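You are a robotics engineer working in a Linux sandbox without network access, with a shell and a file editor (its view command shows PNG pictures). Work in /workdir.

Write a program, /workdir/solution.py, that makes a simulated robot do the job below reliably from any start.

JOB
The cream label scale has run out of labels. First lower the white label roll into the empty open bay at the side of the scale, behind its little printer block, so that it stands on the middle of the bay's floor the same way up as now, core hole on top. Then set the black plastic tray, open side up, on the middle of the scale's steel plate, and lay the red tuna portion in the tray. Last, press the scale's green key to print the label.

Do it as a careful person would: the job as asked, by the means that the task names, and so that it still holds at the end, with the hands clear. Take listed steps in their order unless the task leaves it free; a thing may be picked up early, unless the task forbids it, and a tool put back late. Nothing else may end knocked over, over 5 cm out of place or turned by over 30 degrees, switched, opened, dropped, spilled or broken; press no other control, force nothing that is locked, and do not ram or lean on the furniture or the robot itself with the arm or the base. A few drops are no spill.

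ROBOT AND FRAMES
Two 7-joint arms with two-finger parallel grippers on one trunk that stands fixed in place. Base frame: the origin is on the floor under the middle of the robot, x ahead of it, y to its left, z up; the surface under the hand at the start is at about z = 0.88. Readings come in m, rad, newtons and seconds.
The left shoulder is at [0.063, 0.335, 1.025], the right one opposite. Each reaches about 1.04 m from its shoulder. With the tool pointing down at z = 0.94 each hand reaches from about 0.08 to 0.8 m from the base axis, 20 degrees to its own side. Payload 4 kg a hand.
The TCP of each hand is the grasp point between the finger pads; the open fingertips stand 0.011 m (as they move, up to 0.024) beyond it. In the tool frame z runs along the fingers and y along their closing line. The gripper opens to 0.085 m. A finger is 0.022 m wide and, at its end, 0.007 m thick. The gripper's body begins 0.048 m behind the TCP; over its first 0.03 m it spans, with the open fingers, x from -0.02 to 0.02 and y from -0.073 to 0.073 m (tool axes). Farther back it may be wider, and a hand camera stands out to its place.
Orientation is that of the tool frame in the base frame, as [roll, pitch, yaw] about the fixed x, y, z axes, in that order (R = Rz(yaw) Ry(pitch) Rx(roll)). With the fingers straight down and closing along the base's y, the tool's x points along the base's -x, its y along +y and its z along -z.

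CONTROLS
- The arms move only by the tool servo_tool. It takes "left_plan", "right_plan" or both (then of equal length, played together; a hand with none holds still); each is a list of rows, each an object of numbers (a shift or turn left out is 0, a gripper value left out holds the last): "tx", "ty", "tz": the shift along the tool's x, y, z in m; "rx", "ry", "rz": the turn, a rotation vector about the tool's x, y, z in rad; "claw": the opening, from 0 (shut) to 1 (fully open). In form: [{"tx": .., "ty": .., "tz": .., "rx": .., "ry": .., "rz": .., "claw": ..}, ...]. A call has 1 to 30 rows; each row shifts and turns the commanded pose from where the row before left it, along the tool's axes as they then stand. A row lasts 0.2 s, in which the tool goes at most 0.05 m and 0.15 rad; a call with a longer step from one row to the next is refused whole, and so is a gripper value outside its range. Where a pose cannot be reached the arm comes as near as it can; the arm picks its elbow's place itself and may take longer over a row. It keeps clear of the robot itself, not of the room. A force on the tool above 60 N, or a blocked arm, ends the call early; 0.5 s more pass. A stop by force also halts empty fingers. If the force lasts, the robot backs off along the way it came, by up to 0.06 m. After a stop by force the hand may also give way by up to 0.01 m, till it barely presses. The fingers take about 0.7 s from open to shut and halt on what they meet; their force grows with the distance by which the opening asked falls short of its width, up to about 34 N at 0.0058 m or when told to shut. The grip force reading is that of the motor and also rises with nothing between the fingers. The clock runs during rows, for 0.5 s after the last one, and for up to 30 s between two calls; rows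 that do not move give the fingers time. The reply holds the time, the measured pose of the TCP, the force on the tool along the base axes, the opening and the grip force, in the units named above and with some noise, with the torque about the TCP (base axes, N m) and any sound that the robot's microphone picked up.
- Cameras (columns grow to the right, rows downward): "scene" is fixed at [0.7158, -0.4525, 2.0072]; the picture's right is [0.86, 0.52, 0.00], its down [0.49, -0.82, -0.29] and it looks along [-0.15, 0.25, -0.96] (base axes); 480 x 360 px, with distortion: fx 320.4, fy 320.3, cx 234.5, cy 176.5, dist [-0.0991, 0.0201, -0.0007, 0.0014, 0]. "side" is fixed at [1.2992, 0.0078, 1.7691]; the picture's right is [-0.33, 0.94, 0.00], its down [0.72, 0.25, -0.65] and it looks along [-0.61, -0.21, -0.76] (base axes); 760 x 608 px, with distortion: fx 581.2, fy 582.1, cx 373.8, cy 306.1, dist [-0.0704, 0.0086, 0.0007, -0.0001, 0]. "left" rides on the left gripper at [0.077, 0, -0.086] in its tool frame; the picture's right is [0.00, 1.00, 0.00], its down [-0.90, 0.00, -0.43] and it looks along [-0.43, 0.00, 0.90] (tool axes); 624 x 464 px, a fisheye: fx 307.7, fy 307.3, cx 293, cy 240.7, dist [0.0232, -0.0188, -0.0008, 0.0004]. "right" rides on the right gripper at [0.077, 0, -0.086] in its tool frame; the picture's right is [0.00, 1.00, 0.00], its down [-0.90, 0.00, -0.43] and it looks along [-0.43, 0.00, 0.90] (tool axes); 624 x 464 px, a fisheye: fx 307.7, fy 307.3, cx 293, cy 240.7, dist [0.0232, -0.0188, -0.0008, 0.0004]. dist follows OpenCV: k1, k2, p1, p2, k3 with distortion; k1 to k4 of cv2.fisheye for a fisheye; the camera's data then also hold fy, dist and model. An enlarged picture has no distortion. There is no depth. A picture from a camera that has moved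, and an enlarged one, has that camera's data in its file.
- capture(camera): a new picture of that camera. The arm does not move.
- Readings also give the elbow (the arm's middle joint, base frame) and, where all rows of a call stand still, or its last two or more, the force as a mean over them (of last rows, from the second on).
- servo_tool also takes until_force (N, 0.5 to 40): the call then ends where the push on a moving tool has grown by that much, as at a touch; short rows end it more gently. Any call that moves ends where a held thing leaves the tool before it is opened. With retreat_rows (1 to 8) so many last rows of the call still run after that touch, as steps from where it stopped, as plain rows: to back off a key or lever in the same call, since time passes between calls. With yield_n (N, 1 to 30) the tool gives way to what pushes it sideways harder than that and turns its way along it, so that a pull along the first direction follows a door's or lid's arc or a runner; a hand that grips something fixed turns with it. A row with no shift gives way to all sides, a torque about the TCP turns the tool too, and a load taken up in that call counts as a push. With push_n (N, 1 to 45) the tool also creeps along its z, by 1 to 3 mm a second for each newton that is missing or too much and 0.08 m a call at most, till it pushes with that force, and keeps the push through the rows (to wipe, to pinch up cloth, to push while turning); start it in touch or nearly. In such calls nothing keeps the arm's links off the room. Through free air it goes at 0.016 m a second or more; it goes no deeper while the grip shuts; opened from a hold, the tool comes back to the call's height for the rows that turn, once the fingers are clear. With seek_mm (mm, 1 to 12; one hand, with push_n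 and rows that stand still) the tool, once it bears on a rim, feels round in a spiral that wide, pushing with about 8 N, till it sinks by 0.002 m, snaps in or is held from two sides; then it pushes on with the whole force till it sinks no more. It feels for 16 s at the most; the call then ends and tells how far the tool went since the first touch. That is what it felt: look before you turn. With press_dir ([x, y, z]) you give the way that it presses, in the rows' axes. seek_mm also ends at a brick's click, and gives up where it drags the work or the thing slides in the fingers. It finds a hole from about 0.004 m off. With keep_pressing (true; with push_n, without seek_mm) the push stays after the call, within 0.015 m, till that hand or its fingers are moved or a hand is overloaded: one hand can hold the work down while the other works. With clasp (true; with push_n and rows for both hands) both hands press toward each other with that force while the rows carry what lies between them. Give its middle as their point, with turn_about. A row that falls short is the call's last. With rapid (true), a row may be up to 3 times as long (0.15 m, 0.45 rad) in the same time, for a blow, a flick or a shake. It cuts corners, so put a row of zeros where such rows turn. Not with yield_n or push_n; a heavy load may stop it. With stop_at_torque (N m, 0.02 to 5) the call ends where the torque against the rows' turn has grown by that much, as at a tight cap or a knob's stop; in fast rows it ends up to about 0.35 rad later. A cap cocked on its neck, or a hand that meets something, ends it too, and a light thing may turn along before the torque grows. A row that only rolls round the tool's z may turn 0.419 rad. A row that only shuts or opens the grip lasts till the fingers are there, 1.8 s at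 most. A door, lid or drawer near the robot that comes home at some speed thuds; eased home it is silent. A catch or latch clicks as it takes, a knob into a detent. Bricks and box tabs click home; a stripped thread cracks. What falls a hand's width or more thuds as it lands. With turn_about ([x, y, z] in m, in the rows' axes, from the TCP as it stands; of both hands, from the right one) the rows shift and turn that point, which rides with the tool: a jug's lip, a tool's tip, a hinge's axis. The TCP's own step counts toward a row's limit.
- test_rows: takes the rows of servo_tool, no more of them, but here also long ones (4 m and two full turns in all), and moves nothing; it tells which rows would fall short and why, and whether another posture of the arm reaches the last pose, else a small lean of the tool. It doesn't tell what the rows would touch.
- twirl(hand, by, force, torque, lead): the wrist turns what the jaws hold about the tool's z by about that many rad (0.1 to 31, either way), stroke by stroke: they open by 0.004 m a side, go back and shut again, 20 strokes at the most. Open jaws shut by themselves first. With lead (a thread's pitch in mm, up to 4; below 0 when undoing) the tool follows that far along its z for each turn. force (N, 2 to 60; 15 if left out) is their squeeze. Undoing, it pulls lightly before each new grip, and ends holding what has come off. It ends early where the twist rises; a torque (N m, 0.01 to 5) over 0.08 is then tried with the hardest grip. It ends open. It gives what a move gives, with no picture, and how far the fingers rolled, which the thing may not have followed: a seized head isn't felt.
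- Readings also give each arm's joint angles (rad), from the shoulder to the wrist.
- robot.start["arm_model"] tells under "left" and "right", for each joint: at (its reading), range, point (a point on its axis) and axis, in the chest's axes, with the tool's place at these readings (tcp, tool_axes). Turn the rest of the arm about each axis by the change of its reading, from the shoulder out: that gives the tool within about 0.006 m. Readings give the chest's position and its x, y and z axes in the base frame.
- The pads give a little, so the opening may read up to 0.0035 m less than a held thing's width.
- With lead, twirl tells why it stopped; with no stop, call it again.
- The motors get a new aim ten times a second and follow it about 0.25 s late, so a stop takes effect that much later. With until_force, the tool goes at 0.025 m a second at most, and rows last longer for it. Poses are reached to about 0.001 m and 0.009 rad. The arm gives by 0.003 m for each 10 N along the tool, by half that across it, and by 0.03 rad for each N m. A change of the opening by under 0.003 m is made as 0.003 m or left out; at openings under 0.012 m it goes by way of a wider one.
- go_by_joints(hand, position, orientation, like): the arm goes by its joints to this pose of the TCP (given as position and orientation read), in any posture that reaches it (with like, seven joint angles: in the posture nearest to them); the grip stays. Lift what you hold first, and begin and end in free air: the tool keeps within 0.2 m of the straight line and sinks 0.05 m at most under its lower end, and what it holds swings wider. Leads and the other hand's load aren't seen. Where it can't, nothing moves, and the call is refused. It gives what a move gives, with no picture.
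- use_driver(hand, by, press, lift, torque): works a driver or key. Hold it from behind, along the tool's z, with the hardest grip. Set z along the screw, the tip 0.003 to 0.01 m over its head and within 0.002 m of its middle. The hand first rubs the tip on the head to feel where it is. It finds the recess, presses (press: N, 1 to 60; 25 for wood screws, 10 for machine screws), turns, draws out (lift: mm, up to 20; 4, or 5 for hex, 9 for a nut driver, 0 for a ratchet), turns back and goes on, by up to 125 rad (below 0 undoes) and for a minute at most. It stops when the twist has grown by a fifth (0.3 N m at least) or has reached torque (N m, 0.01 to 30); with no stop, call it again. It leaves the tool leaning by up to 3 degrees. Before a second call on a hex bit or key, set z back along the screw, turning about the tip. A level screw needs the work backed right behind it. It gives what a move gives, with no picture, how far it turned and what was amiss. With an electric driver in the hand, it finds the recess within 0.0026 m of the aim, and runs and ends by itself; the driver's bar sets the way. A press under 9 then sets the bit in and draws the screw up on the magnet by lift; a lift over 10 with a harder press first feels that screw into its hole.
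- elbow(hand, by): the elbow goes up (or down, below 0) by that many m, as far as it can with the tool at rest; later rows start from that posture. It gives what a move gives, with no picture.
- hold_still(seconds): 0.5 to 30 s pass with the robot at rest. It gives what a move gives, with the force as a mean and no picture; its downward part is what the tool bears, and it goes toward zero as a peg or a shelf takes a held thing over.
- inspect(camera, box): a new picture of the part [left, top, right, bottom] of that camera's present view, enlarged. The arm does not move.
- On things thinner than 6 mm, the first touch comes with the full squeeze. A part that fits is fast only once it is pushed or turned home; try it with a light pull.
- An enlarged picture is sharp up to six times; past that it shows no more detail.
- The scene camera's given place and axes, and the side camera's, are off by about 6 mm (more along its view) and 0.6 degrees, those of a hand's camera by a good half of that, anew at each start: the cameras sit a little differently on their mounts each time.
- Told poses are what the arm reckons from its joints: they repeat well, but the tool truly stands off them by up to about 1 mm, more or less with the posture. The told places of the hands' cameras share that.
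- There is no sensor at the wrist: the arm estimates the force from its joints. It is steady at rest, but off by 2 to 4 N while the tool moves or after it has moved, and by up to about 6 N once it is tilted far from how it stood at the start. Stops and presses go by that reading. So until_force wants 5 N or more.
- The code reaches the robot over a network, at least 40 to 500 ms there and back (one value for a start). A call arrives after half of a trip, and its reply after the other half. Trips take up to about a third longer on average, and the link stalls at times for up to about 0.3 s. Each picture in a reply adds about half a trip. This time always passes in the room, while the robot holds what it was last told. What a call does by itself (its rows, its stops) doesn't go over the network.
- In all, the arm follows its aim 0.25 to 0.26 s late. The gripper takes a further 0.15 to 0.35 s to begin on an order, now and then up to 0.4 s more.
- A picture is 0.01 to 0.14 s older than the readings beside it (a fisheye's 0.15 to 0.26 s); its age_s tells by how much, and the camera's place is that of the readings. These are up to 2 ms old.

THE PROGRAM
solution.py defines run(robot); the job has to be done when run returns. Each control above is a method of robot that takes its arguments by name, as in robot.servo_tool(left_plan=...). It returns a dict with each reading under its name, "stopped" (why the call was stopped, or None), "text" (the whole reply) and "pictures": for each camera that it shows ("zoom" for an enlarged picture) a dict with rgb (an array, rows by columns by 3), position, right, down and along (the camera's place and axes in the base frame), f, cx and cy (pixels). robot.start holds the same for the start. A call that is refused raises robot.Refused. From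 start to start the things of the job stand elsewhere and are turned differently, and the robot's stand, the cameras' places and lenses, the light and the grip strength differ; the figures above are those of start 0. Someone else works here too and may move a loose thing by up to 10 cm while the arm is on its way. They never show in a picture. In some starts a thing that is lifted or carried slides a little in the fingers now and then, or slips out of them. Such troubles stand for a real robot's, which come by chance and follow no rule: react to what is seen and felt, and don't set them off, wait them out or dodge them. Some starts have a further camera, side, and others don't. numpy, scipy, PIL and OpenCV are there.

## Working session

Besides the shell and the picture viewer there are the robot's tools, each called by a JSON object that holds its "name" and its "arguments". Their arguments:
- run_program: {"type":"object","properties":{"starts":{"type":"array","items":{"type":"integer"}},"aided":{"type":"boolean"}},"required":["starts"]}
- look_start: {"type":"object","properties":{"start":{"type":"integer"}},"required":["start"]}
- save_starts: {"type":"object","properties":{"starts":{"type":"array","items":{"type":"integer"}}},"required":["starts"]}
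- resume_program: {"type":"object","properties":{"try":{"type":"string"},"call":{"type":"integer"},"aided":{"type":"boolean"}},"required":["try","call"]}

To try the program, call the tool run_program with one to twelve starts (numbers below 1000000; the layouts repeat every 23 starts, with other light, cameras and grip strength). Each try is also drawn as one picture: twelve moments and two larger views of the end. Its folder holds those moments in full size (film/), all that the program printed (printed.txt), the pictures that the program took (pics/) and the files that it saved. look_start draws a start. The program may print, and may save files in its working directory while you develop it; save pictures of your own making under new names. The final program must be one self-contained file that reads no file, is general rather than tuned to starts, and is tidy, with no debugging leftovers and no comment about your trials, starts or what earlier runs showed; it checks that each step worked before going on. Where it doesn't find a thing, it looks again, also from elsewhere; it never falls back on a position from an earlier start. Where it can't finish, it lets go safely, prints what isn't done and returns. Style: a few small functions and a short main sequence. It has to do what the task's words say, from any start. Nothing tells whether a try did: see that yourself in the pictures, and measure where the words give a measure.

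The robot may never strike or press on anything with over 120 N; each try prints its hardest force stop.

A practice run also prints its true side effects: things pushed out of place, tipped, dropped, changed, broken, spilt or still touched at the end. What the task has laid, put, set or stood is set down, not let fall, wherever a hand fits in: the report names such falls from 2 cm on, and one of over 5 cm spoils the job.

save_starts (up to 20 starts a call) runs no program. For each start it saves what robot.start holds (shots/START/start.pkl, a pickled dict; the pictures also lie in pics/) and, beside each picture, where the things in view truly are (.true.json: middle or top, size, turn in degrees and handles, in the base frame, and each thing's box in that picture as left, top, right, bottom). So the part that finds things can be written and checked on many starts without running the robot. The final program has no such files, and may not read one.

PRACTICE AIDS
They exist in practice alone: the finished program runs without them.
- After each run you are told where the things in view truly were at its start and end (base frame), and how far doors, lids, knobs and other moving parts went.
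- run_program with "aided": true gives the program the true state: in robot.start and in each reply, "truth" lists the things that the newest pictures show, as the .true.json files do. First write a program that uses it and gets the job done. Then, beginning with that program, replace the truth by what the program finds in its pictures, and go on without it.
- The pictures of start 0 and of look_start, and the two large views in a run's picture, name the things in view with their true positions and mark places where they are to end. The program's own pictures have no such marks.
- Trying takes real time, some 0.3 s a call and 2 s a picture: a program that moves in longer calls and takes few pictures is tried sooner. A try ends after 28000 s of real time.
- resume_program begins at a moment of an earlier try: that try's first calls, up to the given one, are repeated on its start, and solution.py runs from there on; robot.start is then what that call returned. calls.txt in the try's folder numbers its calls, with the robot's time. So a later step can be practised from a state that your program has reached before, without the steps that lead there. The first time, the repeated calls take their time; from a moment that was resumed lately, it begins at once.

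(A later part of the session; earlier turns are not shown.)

View /workdir/view/fits.png

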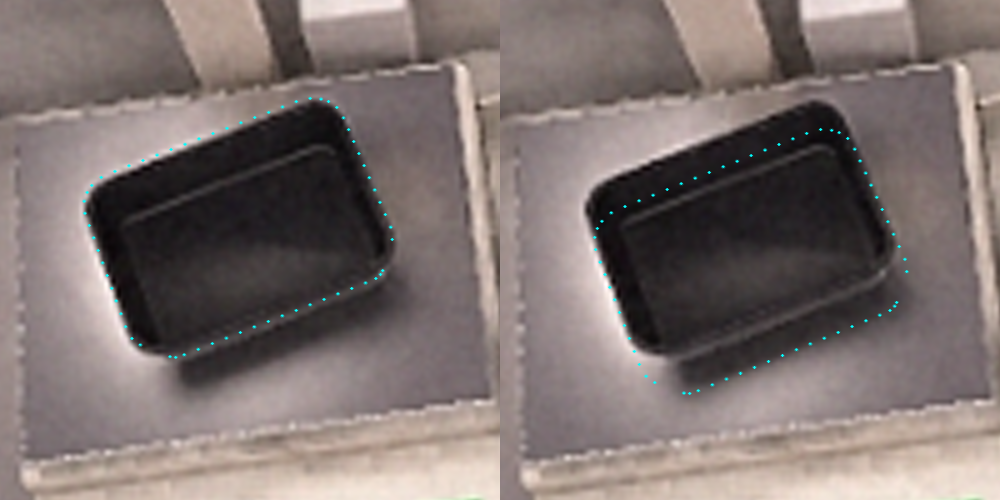

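```bash
cd /workdir && cat build.sh && wc -l parts/* && cat parts/a_base.py parts/b_arm.py
```

```text
#!/bin/bash
# usage: build.sh aided|dev|final
cd /workdir/parts
case $1 in
 aided) cat a_base.py b_arm.py c_plan.py e_move.py x_aided.py g_job.py y_log.py > ../solution.py;;
 dev) cat a_base.py b_arm.py c_plan.py d_see.py e_move.py f_eyes.py g_job.py y_log.py z_see_log.py > ../solution.py;;
 final) cat a_base.py b_arm.py c_plan.py d_see.py e_move.py f_eyes.py g_job.py > ../solution.py;;
esac
python -m py_compile ../solution.py && wc -l ../solution.py
  140 parts/a_base.py
  100 parts/b_arm.py
  191 parts/c_plan.py
  163 parts/d_see.py
  125 parts/e_move.py
   95 parts/f_eyes.py
  132 parts/g_job.py
   24 parts/x_aided.py
   33 parts/y_log.py
   34 parts/z_see_log.py
 1037 total
"""Load the label roll, weigh the tuna in its tray and print the label.

All planning is done in the frame of the scale: its origin is on the floor under the middle of
the steel plate, x points to the side with the bay and y away from the keys.
"""
from collections import namedtuple
from contextlib import suppress
from itertools import combinations, product

import cv2
import numpy as np
from scipy.ndimage import map_coordinates
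from scipy.spatial.transform import Rotation

COUNTER, BAY, PLATE, KEY_TOP = 0.88, 0.892, 0.985, 0.953
GREEN_KEY, YELLOW_KEY = (0.125, -0.22), (0.055, -0.22)

# Boxes are given as x from, x to, y from, y to, z from, z to.
KEYS = (-0.165, 0.15, -0.26, -0.18, 0.0, KEY_TOP)
DISPLAY = (-0.135, 0.14, 0.145, 0.195, 1.175, 1.305)
FURNITURE = [
    (-1.5, 0.577, -0.67, 0.215, 0.0, COUNTER),
    (-1.5, 0.577, 0.215, 0.25, 0.0, 1.06),      # backsplash
    (0.535, 0.57, 0.215, 0.25, 0.0, 2.5),       # pole
    (-0.7, -0.24, -0.2, 0.215, 0.0, 1.0),       # prawn crate
    (0.06, 0.14, 0.16, 0.215, 0.0, 1.04),       # socket box
    (-0.03, 0.03, 0.16, 0.19, 0.0, 1.2),        # column of the display
    (-0.175, 0.175, -0.15, 0.15, 0.0, PLATE),
    (-0.175, 0.175, -0.29, -0.15, 0.0, 0.94),   # keypad
    (0.175, 0.298, -0.17, -0.088, 0.0, PLATE),  # printer
    (0.21, 0.27, -0.2, -0.17, 0.0, 0.935),      # its lip
    (0.175, 0.292, -0.088, 0.143, 0.0, BAY),
    (0.292, 0.299, -0.088, 0.151, 0.0, 0.917),  # walls of the bay
    (0.175, 0.299, 0.143, 0.151, 0.0, 0.917),
    KEYS,
]
TRUNK = [(-0.11, 0.03, -0.05, 0.05, 0.0, 2.5), (-1.0, -0.25, -1.5, 1.5, 0.0, 2.5),
         (-0.12, 0.16, -0.47, 0.47, 0.0, 0.75), (0.01, 0.11, 0.28, 0.38, 0.0, 0.95),
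         (0.01, 0.11, -0.38, -0.28, 0.0, 0.95)]
TRAY_FLOOR = 0.003
TRAY_WALLS = [(-0.099, 0.099, 0.068, 0.074, 0.0, 0.045), (-0.099, 0.099, -0.074, -0.068, 0.0, 0.045),
              (0.091, 0.099, -0.074, 0.074, 0.0, 0.045), (-0.099, -0.091, -0.074, 0.074, 0.0, 0.045)]

# half: half length and width; corner: radius of the outline's corners; taper: how much narrower
# the foot is; wide: gap between the fingers around it; slack: how far off its place it may end.
Thing = namedtuple("Thing", "name half corner height taper wide slack")
ROLL = Thing("label roll", (0.04, 0.04), 0.04, 0.06, 0.0, 0.085, 0.009)
TRAY = Thing("tray", (0.099, 0.074), 0.025, 0.045, 0.012, 0.034, 0.015)
TUNA = Thing("tuna", (0.065, 0.033), 0.018, 0.028, 0.0, 0.085, 0.02)
THINGS = (ROLL, TRAY, TUNA)


class Stuck(Exception):
    """The job cannot be carried on."""


class Retry(Exception):
    """A step did not work and has to begin again with a fresh look."""


# ---------------------------------------------------------------- geometry (4 x 4 poses, stacked)

def spin(axis, angle):
    angle = np.asarray(angle, float)
    out = np.tile(np.eye(4), angle.shape + (1, 1))
    i, j = (axis + 1) % 3, (axis + 2) % 3
    out[..., i, i] = out[..., j, j] = np.cos(angle)
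    out[..., j, i], out[..., i, j] = np.sin(angle), -np.sin(angle)
    return out


def pose(x=0.0, y=0.0, z=0.0, yaw=0.0):
    x, y, z, yaw = np.broadcast_arrays(x, y, z, yaw)
    out = spin(2, yaw)
    out[..., :3, 3] = np.stack([x, y, z], -1)
    return out


def rigid(axes, position):
    out = np.tile(np.eye(4), np.shape(position)[:-1] + (1, 1))
    out[..., :3, :3], out[..., :3, 3] = axes, position
    return out


def pointing(yaw, tilt):
    """Tool axes with the fingers down, then tilted toward yaw with the hand camera on top."""
    return spin(2, yaw) @ spin(1, -tilt) @ spin(0, np.pi)


def moved(frame, points):
    return points @ np.swapaxes(frame[..., :3, :3], -1, -2) + frame[..., None, :3, 3]


def yaw_of(frame):
    return np.arctan2(frame[..., 1, 0], frame[..., 0, 0])


def tilt_of(frame):
    return np.arccos(np.clip(frame[..., 2, 2], -1, 1))


def wrap(angle):
    return (angle + np.pi) % (2 * np.pi) - np.pi


def length(vectors):
    return np.linalg.norm(vectors, axis=-1)


def apart(a, b):
    return length(a[..., :3, 3] - b[..., :3, 3])


def along(corners, count):
    """Evenly spaced points on a polyline."""
    corners = np.asarray(corners, float)
    run = np.r_[0, np.cumsum(length(np.diff(corners, axis=0)) + 1e-9)]
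    return np.column_stack([np.interp(np.linspace(0, run[-1], count), run, c) for c in corners.T])


def outline(half, corner, count):
    """Points on a rounded rectangle at z = 0, and its outward normals there."""
    half = np.r_[half, 0.0]
    box = along(half * [(1, 1, 0), (-1, 1, 0), (-1, -1, 0), (1, -1, 0), (1, 1, 0)], 2 * count + 1)[1::2]
    core = np.maximum(half - corner, 0)
    inner = np.clip(box, -core, core)
    normals = (box - inner) / length(box - inner)[:, None]
    return inner + corner * normals, normals


def box_distance(points, boxes):
    """Distance from each point to the nearest box, below zero inside."""
    boxes = np.array(boxes, np.float32)
    points = points.astype(np.float32)
    out = [np.maximum(boxes[:, 2 * k] - points[..., k, None], points[..., k, None] - boxes[:, 2 * k + 1])
           for k in range(3)]
    outside = np.sqrt(sum(np.maximum(o, 0) ** 2 for o in out))
    return (outside + np.minimum(np.maximum(np.maximum(out[0], out[1]), out[2]), 0)).min(-1)


# ---------------------------------------------------------------- the arms

UPPER_ARM, FOREARM, HAND = 0.421, 0.314, 0.31
SWIVELS = np.radians([-50, -25, 0, 25, 50])


def fingertip(gap):
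    """How far the fingertips stand beyond the TCP."""
    return np.sqrt(0.0571 ** 2 - (gap / 2 - 0.005) ** 2) - 0.032


def hand_balls(gap):
    """Balls that fill the hand: x, y, z in the tool frame, radius, clearance wished for."""
    tip, y = fingertip(gap), gap / 2
    finger = [(0.007, y + 0.0035, tip - 0.004, 0.004, 0.002), (-0.007, y + 0.0035, tip - 0.004, 0.004, 0.002),
              (0, y + 0.005, tip - 0.022, 0.008, 0.004), (0.006, y + 0.025, tip - 0.051, 0.006, 0.003),
              (-0.006, y + 0.025, tip - 0.051, 0.006, 0.003), (0, 0.06, -0.08, 0.014, 0.015),
              (0, 0.018, -0.07, 0.022, 0.015), (0.055, 0.03, -0.15, 0.026, 0.025)]
    middle = [(0.077, 0, -0.09, 0.025, 0.025), (0, 0, -0.105, 0.04, 0.02), (0, 0, -0.155, 0.047, 0.025),
              (0, 0, -0.205, 0.047, 0.035), (0, 0, -0.255, 0.05, 0.04), (0, 0, -HAND, 0.058, 0.045)]
    return np.vstack([finger, np.array(finger) * [1, -1, 1, 1, 1], middle])


class Arm:
    """Kinematics of one arm, for whole stacks of postures at a time."""

    def __init__(self, start, name):
        model = start["arm_model"][name]
        chest = rigid(np.transpose(start["chest axes"]), start["chest position"])
        axes = np.array(model["axis"]) @ chest[:3, :3].T
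        self.name, self.base, self.limits = name, np.eye(4), np.array(model["range"])
        self.axes, self.points = axes / length(axes)[:, None], moved(chest, np.array(model["point"]))
        self.twists = np.zeros((7, 4, 4))
        self.twists[:, :3, :3] = np.cross(np.eye(3), self.axes[:, None])
        self.twists[:, :3, 3] = np.cross(self.points, self.axes)
        self.given = np.array(model["at"])
        self.tool = chest @ rigid(Rotation.from_matrix(np.transpose(model["tool_axes"])).as_matrix(), model["tcp"])
        self.upright, _, upright_axes = self.chain(np.zeros(7))
        self.signs = np.sign(upright_axes.sum(1))
        self.rest = self.signs * [0.9 if name == "left" else -0.9, -0.1, 0, 1.45, 0, 1.7, 0]

    def chain(self, joints):
        """The tool's pose, and a point on each joint's axis with its direction."""
        frame, points, axes = self.base, [], []
        for k, twist in enumerate(self.twists):
            angle = (joints[..., k] - self.given[k])[..., None, None]
            frame = frame @ (np.eye(4) + np.sin(angle) * twist + (1 - np.cos(angle)) * (twist @ twist))
            points.append(frame[..., :3, :3] @ self.points[k] + frame[..., :3, 3])
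            axes.append(frame[..., :3, :3] @ self.axes[k])
        return frame @ self.tool, np.stack(points, -2), np.stack(axes, -2)

    def follow(self, joints, goal, steps=4):
        """Reach a nearby pose with the least joint motion, as the servo does."""
        for _ in range(steps):
            tool, points, axes = self.chain(joints)
            turn = np.cross(tool[..., :3, :3], goal[..., :3, :3], axis=-2).sum(-1) / 2
            error = np.concatenate([goal[..., :3, 3] - tool[..., :3, 3], 0.3 * turn], -1)
            rates = np.concatenate([np.cross(axes, tool[..., None, :3, 3] - points), 0.3 * axes], -1)
            push = np.linalg.solve(np.swapaxes(rates, -1, -2) @ rates + 1e-4 * np.eye(6), error[..., None])
            joints = joints + np.clip((rates @ push)[..., 0], -0.4, 0.4)
        return joints

    def postures(self, goal):
        """Postures that reach a pose, one for each swivel of the elbow about the shoulder-wrist line."""
        local = (np.linalg.inv(self.base) @ goal)[..., None, :, :]
        line = local[..., :3, 3] - HAND * local[..., :3, 2] - self.points[1]
        far = np.clip(length(line), 0.2, UPPER_ARM + FOREARM - 1e-3)
        bend = np.arccos((far ** 2 - UPPER_ARM ** 2 - FOREARM ** 2) / (2 * UPPER_ARM * FOREARM))
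        lean = np.arcsin(FOREARM * np.sin(bend) / far)
        upper = (spin(2, np.arctan2(line[..., 1], line[..., 0])) @ spin(1, np.arccos(line[..., 2] / length(line)))
                 @ spin(2, SWIVELS) @ spin(1, -lean))
        wrist = np.swapaxes(upper @ spin(1, bend), -1, -2) @ local @ np.linalg.inv(self.upright)
        joints = np.stack([*zyz(upper, 2), bend + 0 * SWIVELS, *zyz(wrist, 0)], -1) * self.signs
        return self.follow(joints, goal[..., None, :, :], 2)

    def balls(self, joints, gap):
        """Centres, radii and wished clearances of the balls that fill the arm and its hand."""
        tool, points, _ = self.chain(joints)
        share = np.linspace(0.3, 1, 6)[:, None]
        upper = points[..., 1:2, :] * (1 - share) + points[..., 3:4, :] * share
        share = np.linspace(0.2, 0.8, 4)[:, None]
        lower = points[..., 3:4, :] * (1 - share) + points[..., 5:6, :] * share
        hand = hand_balls(gap)
        radii = np.r_[[0.052] * 5, 0.066, [0.048] * 4, hand[:, 3]]
        return np.concatenate([upper, lower, moved(tool, hand[:, :3])], -2), radii, np.r_[[0.05] * 10, hand[:, 4]]

    def freedom(self, joints):
        """1 for a supple posture, 0 at a joint's stop, a straight elbow or a straight wrist."""
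        room = np.minimum(joints - self.limits[:, 0], self.limits[:, 1] - joints) / [.6, .4, .6, .3, .6, .15, .5]
        return np.minimum(room.min(-1), np.minimum(joints[..., 3] - 0.15, abs(joints[..., 5]) - 0.1) / 0.5)


def zyz(frame, small):
    """Turns about z, y and z that make up these axes, the one numbered small under a quarter turn."""
    angles = [np.arctan2(frame[..., 1, 2], frame[..., 0, 2]), np.arccos(np.clip(frame[..., 2, 2], -1, 1)),
              np.arctan2(frame[..., 2, 1], -frame[..., 2, 0])]
    flip = abs(angles[small]) > np.pi / 2
    return wrap(angles[0] + np.pi * flip), np.where(flip, -angles[1], angles[1]), wrap(angles[2] + np.pi * flip)
```

```bash
cd /workdir && cat parts/c_plan.py parts/d_see.py
```

```text
# ---------------------------------------------------------------- planning

HOVER = 0.10        # the hand looks at a thing from this far back along its fingers
LIFT = 0.025        # a carried thing stays this far above what is under it
CELL = 0.005        # of the height map, which spans 2 m about the scale
WAYPOINTS = [(0.44, -0.37), (0.43, -0.125), (0.41, 0.02), (0.19, -0.12)]
SPOTS = [(0.42, 0.02), (0.43, 0.08), (0.44, -0.08), (0.45, -0.2), (0.44, -0.33), (0.33, -0.42)]

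# pick and hold: the tool's pose in the frame of a thing, before and after the fingers have closed.
Grasps = namedtuple("Grasps", "pick hold cost")
Leg = namedtuple("Leg", "worth arm joints pick hold route end")


def grasps_of(thing):
    found = []
    if thing is ROLL:
        for yaw, tilt in product(np.radians(range(0, 360, 15)), np.radians([0, 15, 25, 32])):
            hold = pose(z=0.043) @ pointing(yaw, tilt)
            found.append((hold, hold, 0.2 * tilt))
    elif thing is TRAY:
        for side, shift, flip, tilt in product(range(4), (-1, 0, 1), (0, np.pi), np.radians([0, 15, 28, 40])):
            run, out = (0.018, 0.0925) if side % 2 else (0.035, 0.0675)
            hold = spin(2, side * np.pi / 2) @ pose(shift * run, out, 0.04) @ spin(0, -0.14) @ pointing(flip, tilt)
            found.append((hold, hold, 0.2 * tilt + 0.06 * abs(shift) + 0.1 * (side % 2)))
    else:
        for flip, tilt, back, skew in product((0, np.pi), np.radians([0, 15, 27, 36, 45, 55]), (0, 0.012),
                                              (-0.26, 0, 0.26)):
            high = 0.004 + 0.018 * np.cos(tilt) + 0.011 * np.sin(tilt)
            hold = spin(2, flip) @ pose(-back - 0.007 * np.sin(tilt), 0, high) @ pointing(0.0, tilt)
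            found.append((spin(2, skew) @ hold, hold, 0.25 * tilt ** 2 + 15 * back + abs(skew)))
    return Grasps(*map(np.array, zip(*found)))


def gap_for(thing, place):
    """How wide the fingers open around a thing; in the tray there is little room beside the tuna."""
    return 0.072 if thing is TUNA and place[2, 3] > PLATE else thing.wide


def boxes_of(thing):
    (x, y), z = thing.half, thing.height
    if thing is TRAY:
        return TRAY_WALLS + [(-x, x, -y, y, 0.0, TRAY_FLOOR)]
    return [(-x, x, -y, y, 0.0, z)]


class Room:
    """What one arm has to keep clear of: the furniture, the robot and the things it does not handle."""

    def __init__(self, places, other, other_joints):
        self.things = [(place, boxes_of(thing)) for thing, place in places.items()]
        self.solids = [(np.eye(4), FURNITURE + [DISPLAY]), (other.base, TRUNK)] + self.things
        centres, radii, _ = other.balls(other_joints, 0.085)
        self.others = centres[radii > 0.02], radii[radii > 0.02]
        self.heights = np.zeros((400, 400), np.float32)
        for frame, boxes in [(np.eye(4), FURNITURE)] + self.things:
            for x0, x1, y0, y1, _, top in boxes:
                corners = moved(frame, np.array([(x0, y0, top), (x1, y0, top), (x1, y1, top), (x0, y1, top)]))
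                cells = np.round((corners[:, 1::-1] + 1) / CELL).astype(np.int32)
                self.heights = np.maximum(self.heights, cv2.fillConvexPoly(0 * self.heights, cells, corners[0, 2]))

    def height(self, points):
        cells = np.clip(np.round((points[..., :2] + 1) / CELL).astype(int), 0, 399)
        return self.heights[cells[..., 0], cells[..., 1]]

    def under(self, thing, frames, margin):
        """The highest top under a thing's outline, widened by a margin."""
        points, normals = outline(thing.half, thing.corner, 32)
        rim = points + normals * np.asarray(margin)[..., None, None]
        return self.height(moved(frames, np.concatenate([rim, 0.7 * rim, 0.3 * rim], -2))).max(-1)

    def clearance(self, arm, joints, gap):
        """1 where every part of the arm has all the clearance it wishes for, 0 where one touches."""
        centres, radii, wished = arm.balls(joints, gap)
        free = np.min([box_distance(moved(np.linalg.inv(f), centres), boxes) for f, boxes in self.solids], 0)
        big = radii > 0.02
        to_other = (length(centres[..., big, None, :] - self.others[0]) - self.others[1]).min(-1)
        free[..., big] = np.minimum(free[..., big], to_other - 0.02)
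        return np.minimum(((free - radii) / wished).min(-1), 1)

    def ease(self, arm, joints, goal, gap):
        """How well these postures serve to hold the tool at goal: 1 at best, not at all below 0."""
        ease = np.minimum(arm.freedom(joints), 1 - apart(arm.chain(joints)[0], goal) / 0.004)
        good = ease > 0
        ease[good] = np.minimum(ease[good], self.clearance(arm, joints[good], gap))
        return ease

    def visit(self, arm, goals, gap, back=HOVER):
        """Postures that hover before these poses, and their ease both there and at the poses."""
        hover = goals @ pose(z=-back)
        joints = arm.postures(hover)
        down = arm.follow(joints, goals[..., None, :, :])
        return joints, np.minimum(self.ease(arm, joints, hover[..., None, :, :], 0.085),
                                  self.ease(arm, down, goals[..., None, :, :], gap))

    def trace(self, arm, joints, path, gaps):
        """The least ease along a path of poses that the servo follows from these postures."""
        least = 1.0
        for k, gap in enumerate(gaps):
            joints = arm.follow(joints, path[:, k])
            least = np.minimum(least, self.ease(arm, joints, path[:, k], gap))
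        return least

    def carry(self, thing, route, start, end):
        """Poses of a thing on its way along a route, a little above whatever is under it."""
        x, y = along([start[:2, 3], *route, end[:2, 3]], 24).T
        turned = wrap(yaw_of(end) - yaw_of(start)) * np.clip(np.linspace(-0.1, 1.4, 24), 0, 1)
        frames = pose(x, y, 0.0, yaw_of(start) + turned)
        tops = self.under(thing, frames, np.r_[-0.006, 0.004, [0.015] * 20, 0.008, 0.004])
        tops = np.maximum(tops, np.r_[start[2, 3], [COUNTER] * 22, end[2, 3]])
        tops = np.max([tops, np.r_[tops[1:], 0], np.r_[0, tops[:-1]]], 0)
        frames[:, 2, 3] = np.minimum(tops, 1.06) + LIFT
        return frames

    def route(self, thing, start, end):
        """A short way on which the thing hangs low over its support, and not over the keys."""
        def risk(route):
            way = self.carry(thing, route, start, end)[:, :3, 3]
            drop = np.minimum(way[:, 2] - self.height(way), 0.3)
            over_keys = box_distance(way * [1, 1, 0], [KEYS]) < 0.05
            return length(np.diff(way[:, :2], axis=0)).sum() * np.mean(1 + 400 * drop ** 2 + 60 * over_keys)
        routes = [list(r) for n in range(4) for r in combinations(WAYPOINTS, n)]
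        return min(routes + [r[::-1] for r in routes if len(r) > 1], key=risk)

    def leg_path(self, thing, leg, start):
        """The tool's poses from the hover before a thing to the hover behind its new place, and the gaps."""
        pick, put = start @ leg.pick, leg.end @ leg.hold
        carried = self.carry(thing, leg.route, pick @ np.linalg.inv(leg.hold), leg.end) @ leg.hold
        path = np.array([pick @ pose(z=-HOVER), pick, *carried, put, put @ pose(z=-HOVER)])
        return path, [gap_for(thing, start)] * 2 + [gap_for(thing, leg.end)] * (len(path) - 2)

    def best_leg(self, arm, thing, start, ends):
        """The best way for one arm to take a thing from start to one of these ends, or None."""
        grasps = grasps_of(thing)
        joints, at_start = self.visit(arm, start @ grasps.pick, gap_for(thing, start))
        usable = np.flatnonzero(at_start.max(1) > 0.1)
        if not len(usable):
            return None
        at_end = self.visit(arm, ends @ grasps.hold[usable, None], gap_for(thing, ends[0]))[1].max(-1)
        turns = wrap(yaw_of(ends) - yaw_of(start))
        askew = abs(np.sin(turns - turns[0])) * (thing is not ROLL)
        costs = grasps.cost[usable, None, None] + (0.05 * abs(turns) + 0.4 * askew)[:, None] + 0.1 * abs(SWIVELS)
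        hopes = np.minimum(at_start[usable, None], at_end[..., None]) - costs
        order = [i for i in np.argsort(-hopes, axis=None)[:80] if hopes.flat[i] + costs.flat[i] > 0.1]
        if not order:
            return None
        route = self.route(thing, start, ends[abs(turns).argmin()])
        legs = [Leg(0.0, arm, joints[usable[g], s], grasps.pick[usable[g]], grasps.hold[usable[g]], route, ends[e])
                for g, e, s in zip(*np.unravel_index(order, hopes.shape))]
        paths, gaps = zip(*(self.leg_path(thing, leg, start) for leg in legs))
        eases = self.trace(arm, np.array([leg.joints for leg in legs]), np.array(paths), gaps[0])
        worths = np.where(eases > 0.1, eases - costs.flat[order], -np.inf)
        return legs[worths.argmax()]._replace(worth=worths.max()) if eases.max() > 0.1 else None

    def transit(self, arm, start, goal, gap, rng):
        """The posture to pass through for the clearest move by the joints, or None if there is none."""
        spread = np.linspace(0, 1, 240)[:, None] * [0.7, 0.5, 0.7, 0.5, 0.6, 0.5, 1.0]
        anchors = np.array([(start + goal) / 2, start, goal, np.r_[arm.rest[:6], goal[6]]])[np.arange(240) % 4]
        vias = np.clip(anchors + spread * rng.normal(size=spread.shape), *(arm.limits + [0.1, -0.1]).T)
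        ways = np.array([np.vstack([np.linspace(start, via, 14), np.linspace(via, goal, 14)]) for via in vias])
        clear = self.clearance(arm, ways, gap)
        ends = [clear[0, k] + 1.5 * length((ways - ways[:, k, None])[..., :6]) for k in (0, -1)]
        lack = (np.minimum(np.minimum(*ends), 1) - clear).max(1)
        safe = clear.min(1) > min(0.15, clear[0, 0] - 0.05, clear[0, -1] - 0.05)
        travel = (abs(np.diff(ways, axis=1)) @ [1, 1, 0.6, 0.8, 0.3, 0.3, 0.1]).sum(1)
        return vias[np.where(safe, lack + 0.1 * travel, np.inf).argmin()] if safe.any() else None


def worth(leg):
    return leg.worth if leg else -np.inf


def plan_leg(rooms, thing, start, ends):
    """The next leg: to the goal, or to a free spot on the counter from where it is reached better."""
    def best(begin, finishes):
        return max((room.best_leg(arm, thing, begin, finishes) for arm, room in rooms.items()), key=worth)

    chosen = best(start, ends)
    bar = worth(chosen) + 0.25
    room = next(iter(rooms.values()))
    for (x, y), yaw in product(SPOTS, [0] if thing is ROLL else np.radians([0, 30, 60, 90, 120, 150])):
        spots = pose(x, y, COUNTER, yaw + np.radians(range(0, 360, 15 if thing is ROLL else 180)))
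        if bar > 0.65 and (x, y) != SPOTS[0] or worth(chosen) > 0.4 and chosen.end[2, 3] > COUNTER:
            break
        if room.under(thing, spots[0], 0.03) < COUNTER + 0.002:
            onward = worth(best(spots[0], ends))
            first = best(start, spots) if onward > bar else None
            if first and min(first.worth + 0.3, onward) > bar:
                chosen, bar = first, min(first.worth + 0.3, onward)
    return chosen


# ---------------------------------------------------------------- seeing

RED, GREEN, YELLOW, DARK, WHITE = range(5)

# An edge inside which a colour is stronger than outside. Where the camera sees the wall under it
# (faces are the wall's normals), the outline in the picture is the wall's foot, else its top.
Edge = namedtuple("Edge", "colour tops feet normals faces")


def rim(colour, half, corner, top, foot, count, taper=0.0, at=(0.0, 0.0)):
    points, normals = outline(half, corner, count)
    return Edge(colour, points + [*at, top], points + [*at, foot] - taper * normals, normals,
                normals * (top - foot) - [0, 0, taper])


def line(colour, first, last, normal, count):
    points, normals = np.linspace(first, last, count + 2)[1:-1], np.tile(normal, (count, 1))
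    return Edge(colour, points, points, normals, normals)


def edges_of(thing, count):
    if thing is ROLL:
        return [rim(DARK, (0.017, 0.017), 0.017, thing.height, thing.height, count)]
    if thing is TRAY:
        return [rim(DARK, thing.half, thing.corner, thing.height - 0.001, 0.0, count, thing.taper)]
    return [rim(RED, (0.064, 0.0315), 0.02, 0.022, 0.004, count)]


COLOURED_KEYS = [rim(GREEN, (0.025, 0.02), 0.002, KEY_TOP, KEY_TOP - 0.008, 24, at=GREEN_KEY),
                 rim(YELLOW, (0.02, 0.02), 0.002, KEY_TOP, KEY_TOP - 0.008, 24, at=YELLOW_KEY)]
WHITE_KEYS = [rim(WHITE, (0.0225, 0.015), 0.002, KEY_TOP, KEY_TOP, 12, at=at)
              for at in product((-0.028, -0.084, -0.14), (-0.195, -0.245))]


def finger_edges(gap):
    """In the tool frame: the dark rubber face of each finger, and the light metal strip on its side."""
    edges = []
    for side in (-1, 1):
        face, inner, outer = side * (gap / 2 + np.array([0, 0.0018, 0.0072]))
        edges += [line(DARK, (0.011, inner, 0.007), (0.011, inner, -0.0265), (0, side, 0), 12),
                  line(DARK, (0.011, outer, -0.001), (0.011, outer, -0.0265), (0, -side, 0), 12),
                  line(DARK, (0.011, inner, -0.0265), (0.011, outer, -0.0265), (0, 0, 1), 6),
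                  line(DARK, (0.007, face, 0.011), (-0.007, face, 0.011), (0, -side, 0), 6),
                  line(DARK, (0.011, face, 0.0083), (0.011, inner, 0.0083), (0, 0, 1), 3),
                  line(DARK, (-0.011, face, 0.007), (-0.011, face, -0.0265), (0, -side, 0), 8)]
    return edges


class View:
    """A picture, with its camera's pose in the frame in which things are sought."""

    def __init__(self, picture, frame):
        self.lens = picture
        axes = Rotation.from_matrix(np.transpose([picture[k] for k in ("right", "down", "along")])).as_matrix()
        self.camera = frame @ rigid(axes, picture["position"])
        r, g, b = np.log(picture["rgb"].astype(np.float32) + 12).transpose(2, 0, 1)
        self.colours = np.array([r - np.maximum(g, b), g - np.maximum(r, b), np.minimum(r, g) - b,
                                 -np.maximum(np.maximum(r, g), b), 3 * b])

    def pixels(self, points):
        """Rows and columns at which points appear."""
        x, y, z = np.moveaxis(moved(np.linalg.inv(self.camera), points), -1, 0)
        k, off = self.lens["dist"], np.hypot(x, y) + 1e-9
        if self.lens["model"] == "fisheye":
            angle = np.minimum(np.arctan2(off, z), 1.5)
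            radius = angle * np.polyval([*k[::-1], 1], angle ** 2)
        else:
            slope = np.minimum(off / np.maximum(z, 1e-3), 1.5)
            radius = slope * np.polyval([k[1], k[0], 1], slope ** 2)
        return np.array([self.lens["cy"] + self.lens["fy"] * radius * y / off,
                         self.lens["cx"] + self.lens["f"] * radius * x / off])

    def hide(self, box):
        """Leave out the part of the picture that a box covers."""
        corners = self.pixels(np.array(list(product(*np.reshape(box, (3, 2))))))
        hull = cv2.convexHull(np.round(corners[::-1].T).astype(np.int32))
        self.colours[:, cv2.fillConvexPoly(np.zeros(self.colours.shape[1:], np.uint8), hull, 1) > 0] = np.nan

    def colour(self, colour, points):
        return map_coordinates(self.colours[colour], self.pixels(points), order=1, cval=np.nan)

    def match(self, edges, frames, reach):
        """How well the picture shows these edges in each of these poses: near 1 at best, 0 by chance."""
        eye, steps = (np.linalg.inv(frames) @ self.camera)[..., None, :3, 3], []
        for colour, tops, feet, normals, faces in edges:
            points = np.where(((eye - tops) * faces).sum(-1, keepdims=True) > 0, feet, tops)
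            inside, outside = (self.colour(colour, moved(frames, points + d * normals)) for d in (-reach, reach))
            steps.append(np.nan_to_num(inside - outside))
        steps = np.concatenate(steps, -1)
        return (steps / (abs(steps) + 0.3)).mean(-1)

    def fit(self, edges, frame, reach, freedom=(1, 1, 0, 0, 0, 14), pivot=np.eye(4)):
        """Shift and turn a pose, in ever finer steps, till its edges lie on the picture's; tells score and pose.

        freedom weighs the shifts along and the turns about the axes of the pivot, which rides with the pose.
        """
        frame, back = frame @ pivot, np.linalg.inv(pivot)
        blur = max(apart(frame, self.camera) / self.lens["f"], reach / 7)
        moves = np.array(list(product(*[(0, -free, free) if free else (0,) for free in freedom])))
        for step in np.geomspace(reach / 2, blur / 8, 6):
            nudges = rigid(Rotation.from_rotvec(step * moves[:, 3:]).as_matrix(), step * moves[:, :3])
            for _ in range(6):
                scores = [self.match(edges, frame @ nudges @ back, share * max(2 * step, blur)) for share in (1.5, 0.6)]
                best = np.sum(scores, 0).argmax()
                frame = frame @ nudges[best]
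                if best == 0:
                    break
        return scores[0][best], frame @ back

    def seek(self, edges, guesses, reach):
        """The most promising of many guessed poses, no two of them close together."""
        scores = np.concatenate([self.match(edges, part, reach) for part in np.array_split(guesses, 16)])
        chosen = []
        for _ in range(4):
            chosen.append(guesses[scores.argmax()])
            scores[apart(guesses, chosen[-1]) < 2.5 * reach] = -1
        return chosen


def grid(*ranges):
    return pose(*(a.ravel() for a in np.meshgrid(*ranges)))


def best_of(fits):
    return max(fits, key=lambda fit: fit[0])


def hand_in(view, gap):
    """The score and the pose in which the hand appears to its own camera, which sits a little off."""
    edges, shifts = finger_edges(gap), np.linspace(-0.012, 0.012, 9)
    return best_of(view.fit(edges, guess, 0.003, (1, 1, 1, 0, 0, 22))
                   for guess in view.seek(edges, grid(shifts, shifts, shifts), 0.002))


def scale_in(view):
    """The score and the pose of the scale, found by its keys."""
    back, pivot = np.linalg.inv(pose(*GREEN_KEY)), pose(0.09, GREEN_KEY[1], KEY_TOP)
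    spots = view.seek(COLOURED_KEYS[:1], grid(np.arange(-0.2, 1.3, 0.01), np.arange(-1, 1, 0.01)) @ back, 0.012)
    turns = pose(*GREEN_KEY, 0, np.radians(range(0, 360, 8))) @ back
    guess = view.seek(COLOURED_KEYS, np.concatenate([spot @ turns for spot in spots]), 0.01)[0]
    score, guess = view.fit(COLOURED_KEYS, guess, 0.01, pivot=pivot)
    return score, view.fit(COLOURED_KEYS + WHITE_KEYS, guess, 0.006, (1, 1, 0, 0, 0, 5), pivot)[1]


def thing_in(view, thing, room, near=None):
    """The score and the pose of a thing, sought on every top of the counter or only near a place."""
    yaws = [0] if thing is ROLL else np.radians(range(0, 180, 15))
    guesses = grid(np.arange(-0.24, 0.6, 0.012), np.arange(-0.68, 0.2, 0.012), 0, yaws)
    guesses[:, 2, 3] = np.maximum(room.height(guesses[:, :3, 3]), COUNTER)
    if near is not None:
        guesses = guesses[apart(guesses, near) < 0.13]
    return best_of(view.fit(edges_of(thing, 64), guess, 0.012)
                   for guess in view.seek(edges_of(thing, 20), guesses, 0.012))


def held_in(view, thing, tool, hold):
    """The score and the pose of a thing in the grip, where it may have slid down and swung between the pads."""
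    slid = pose(z=-np.arange(0, 0.045, 0.004)) @ tool
    guesses = (slid[:, None] @ spin(1, np.radians(range(-30, 31, 5)))).reshape(-1, 4, 4) @ np.linalg.inv(hold)
    edges = edges_of(thing, 64)
    return best_of(view.fit(edges, guess, 0.008, (1, 0, 1, 0, 14, 0), hold) for guess in view.seek(edges, guesses, 0.003))
```

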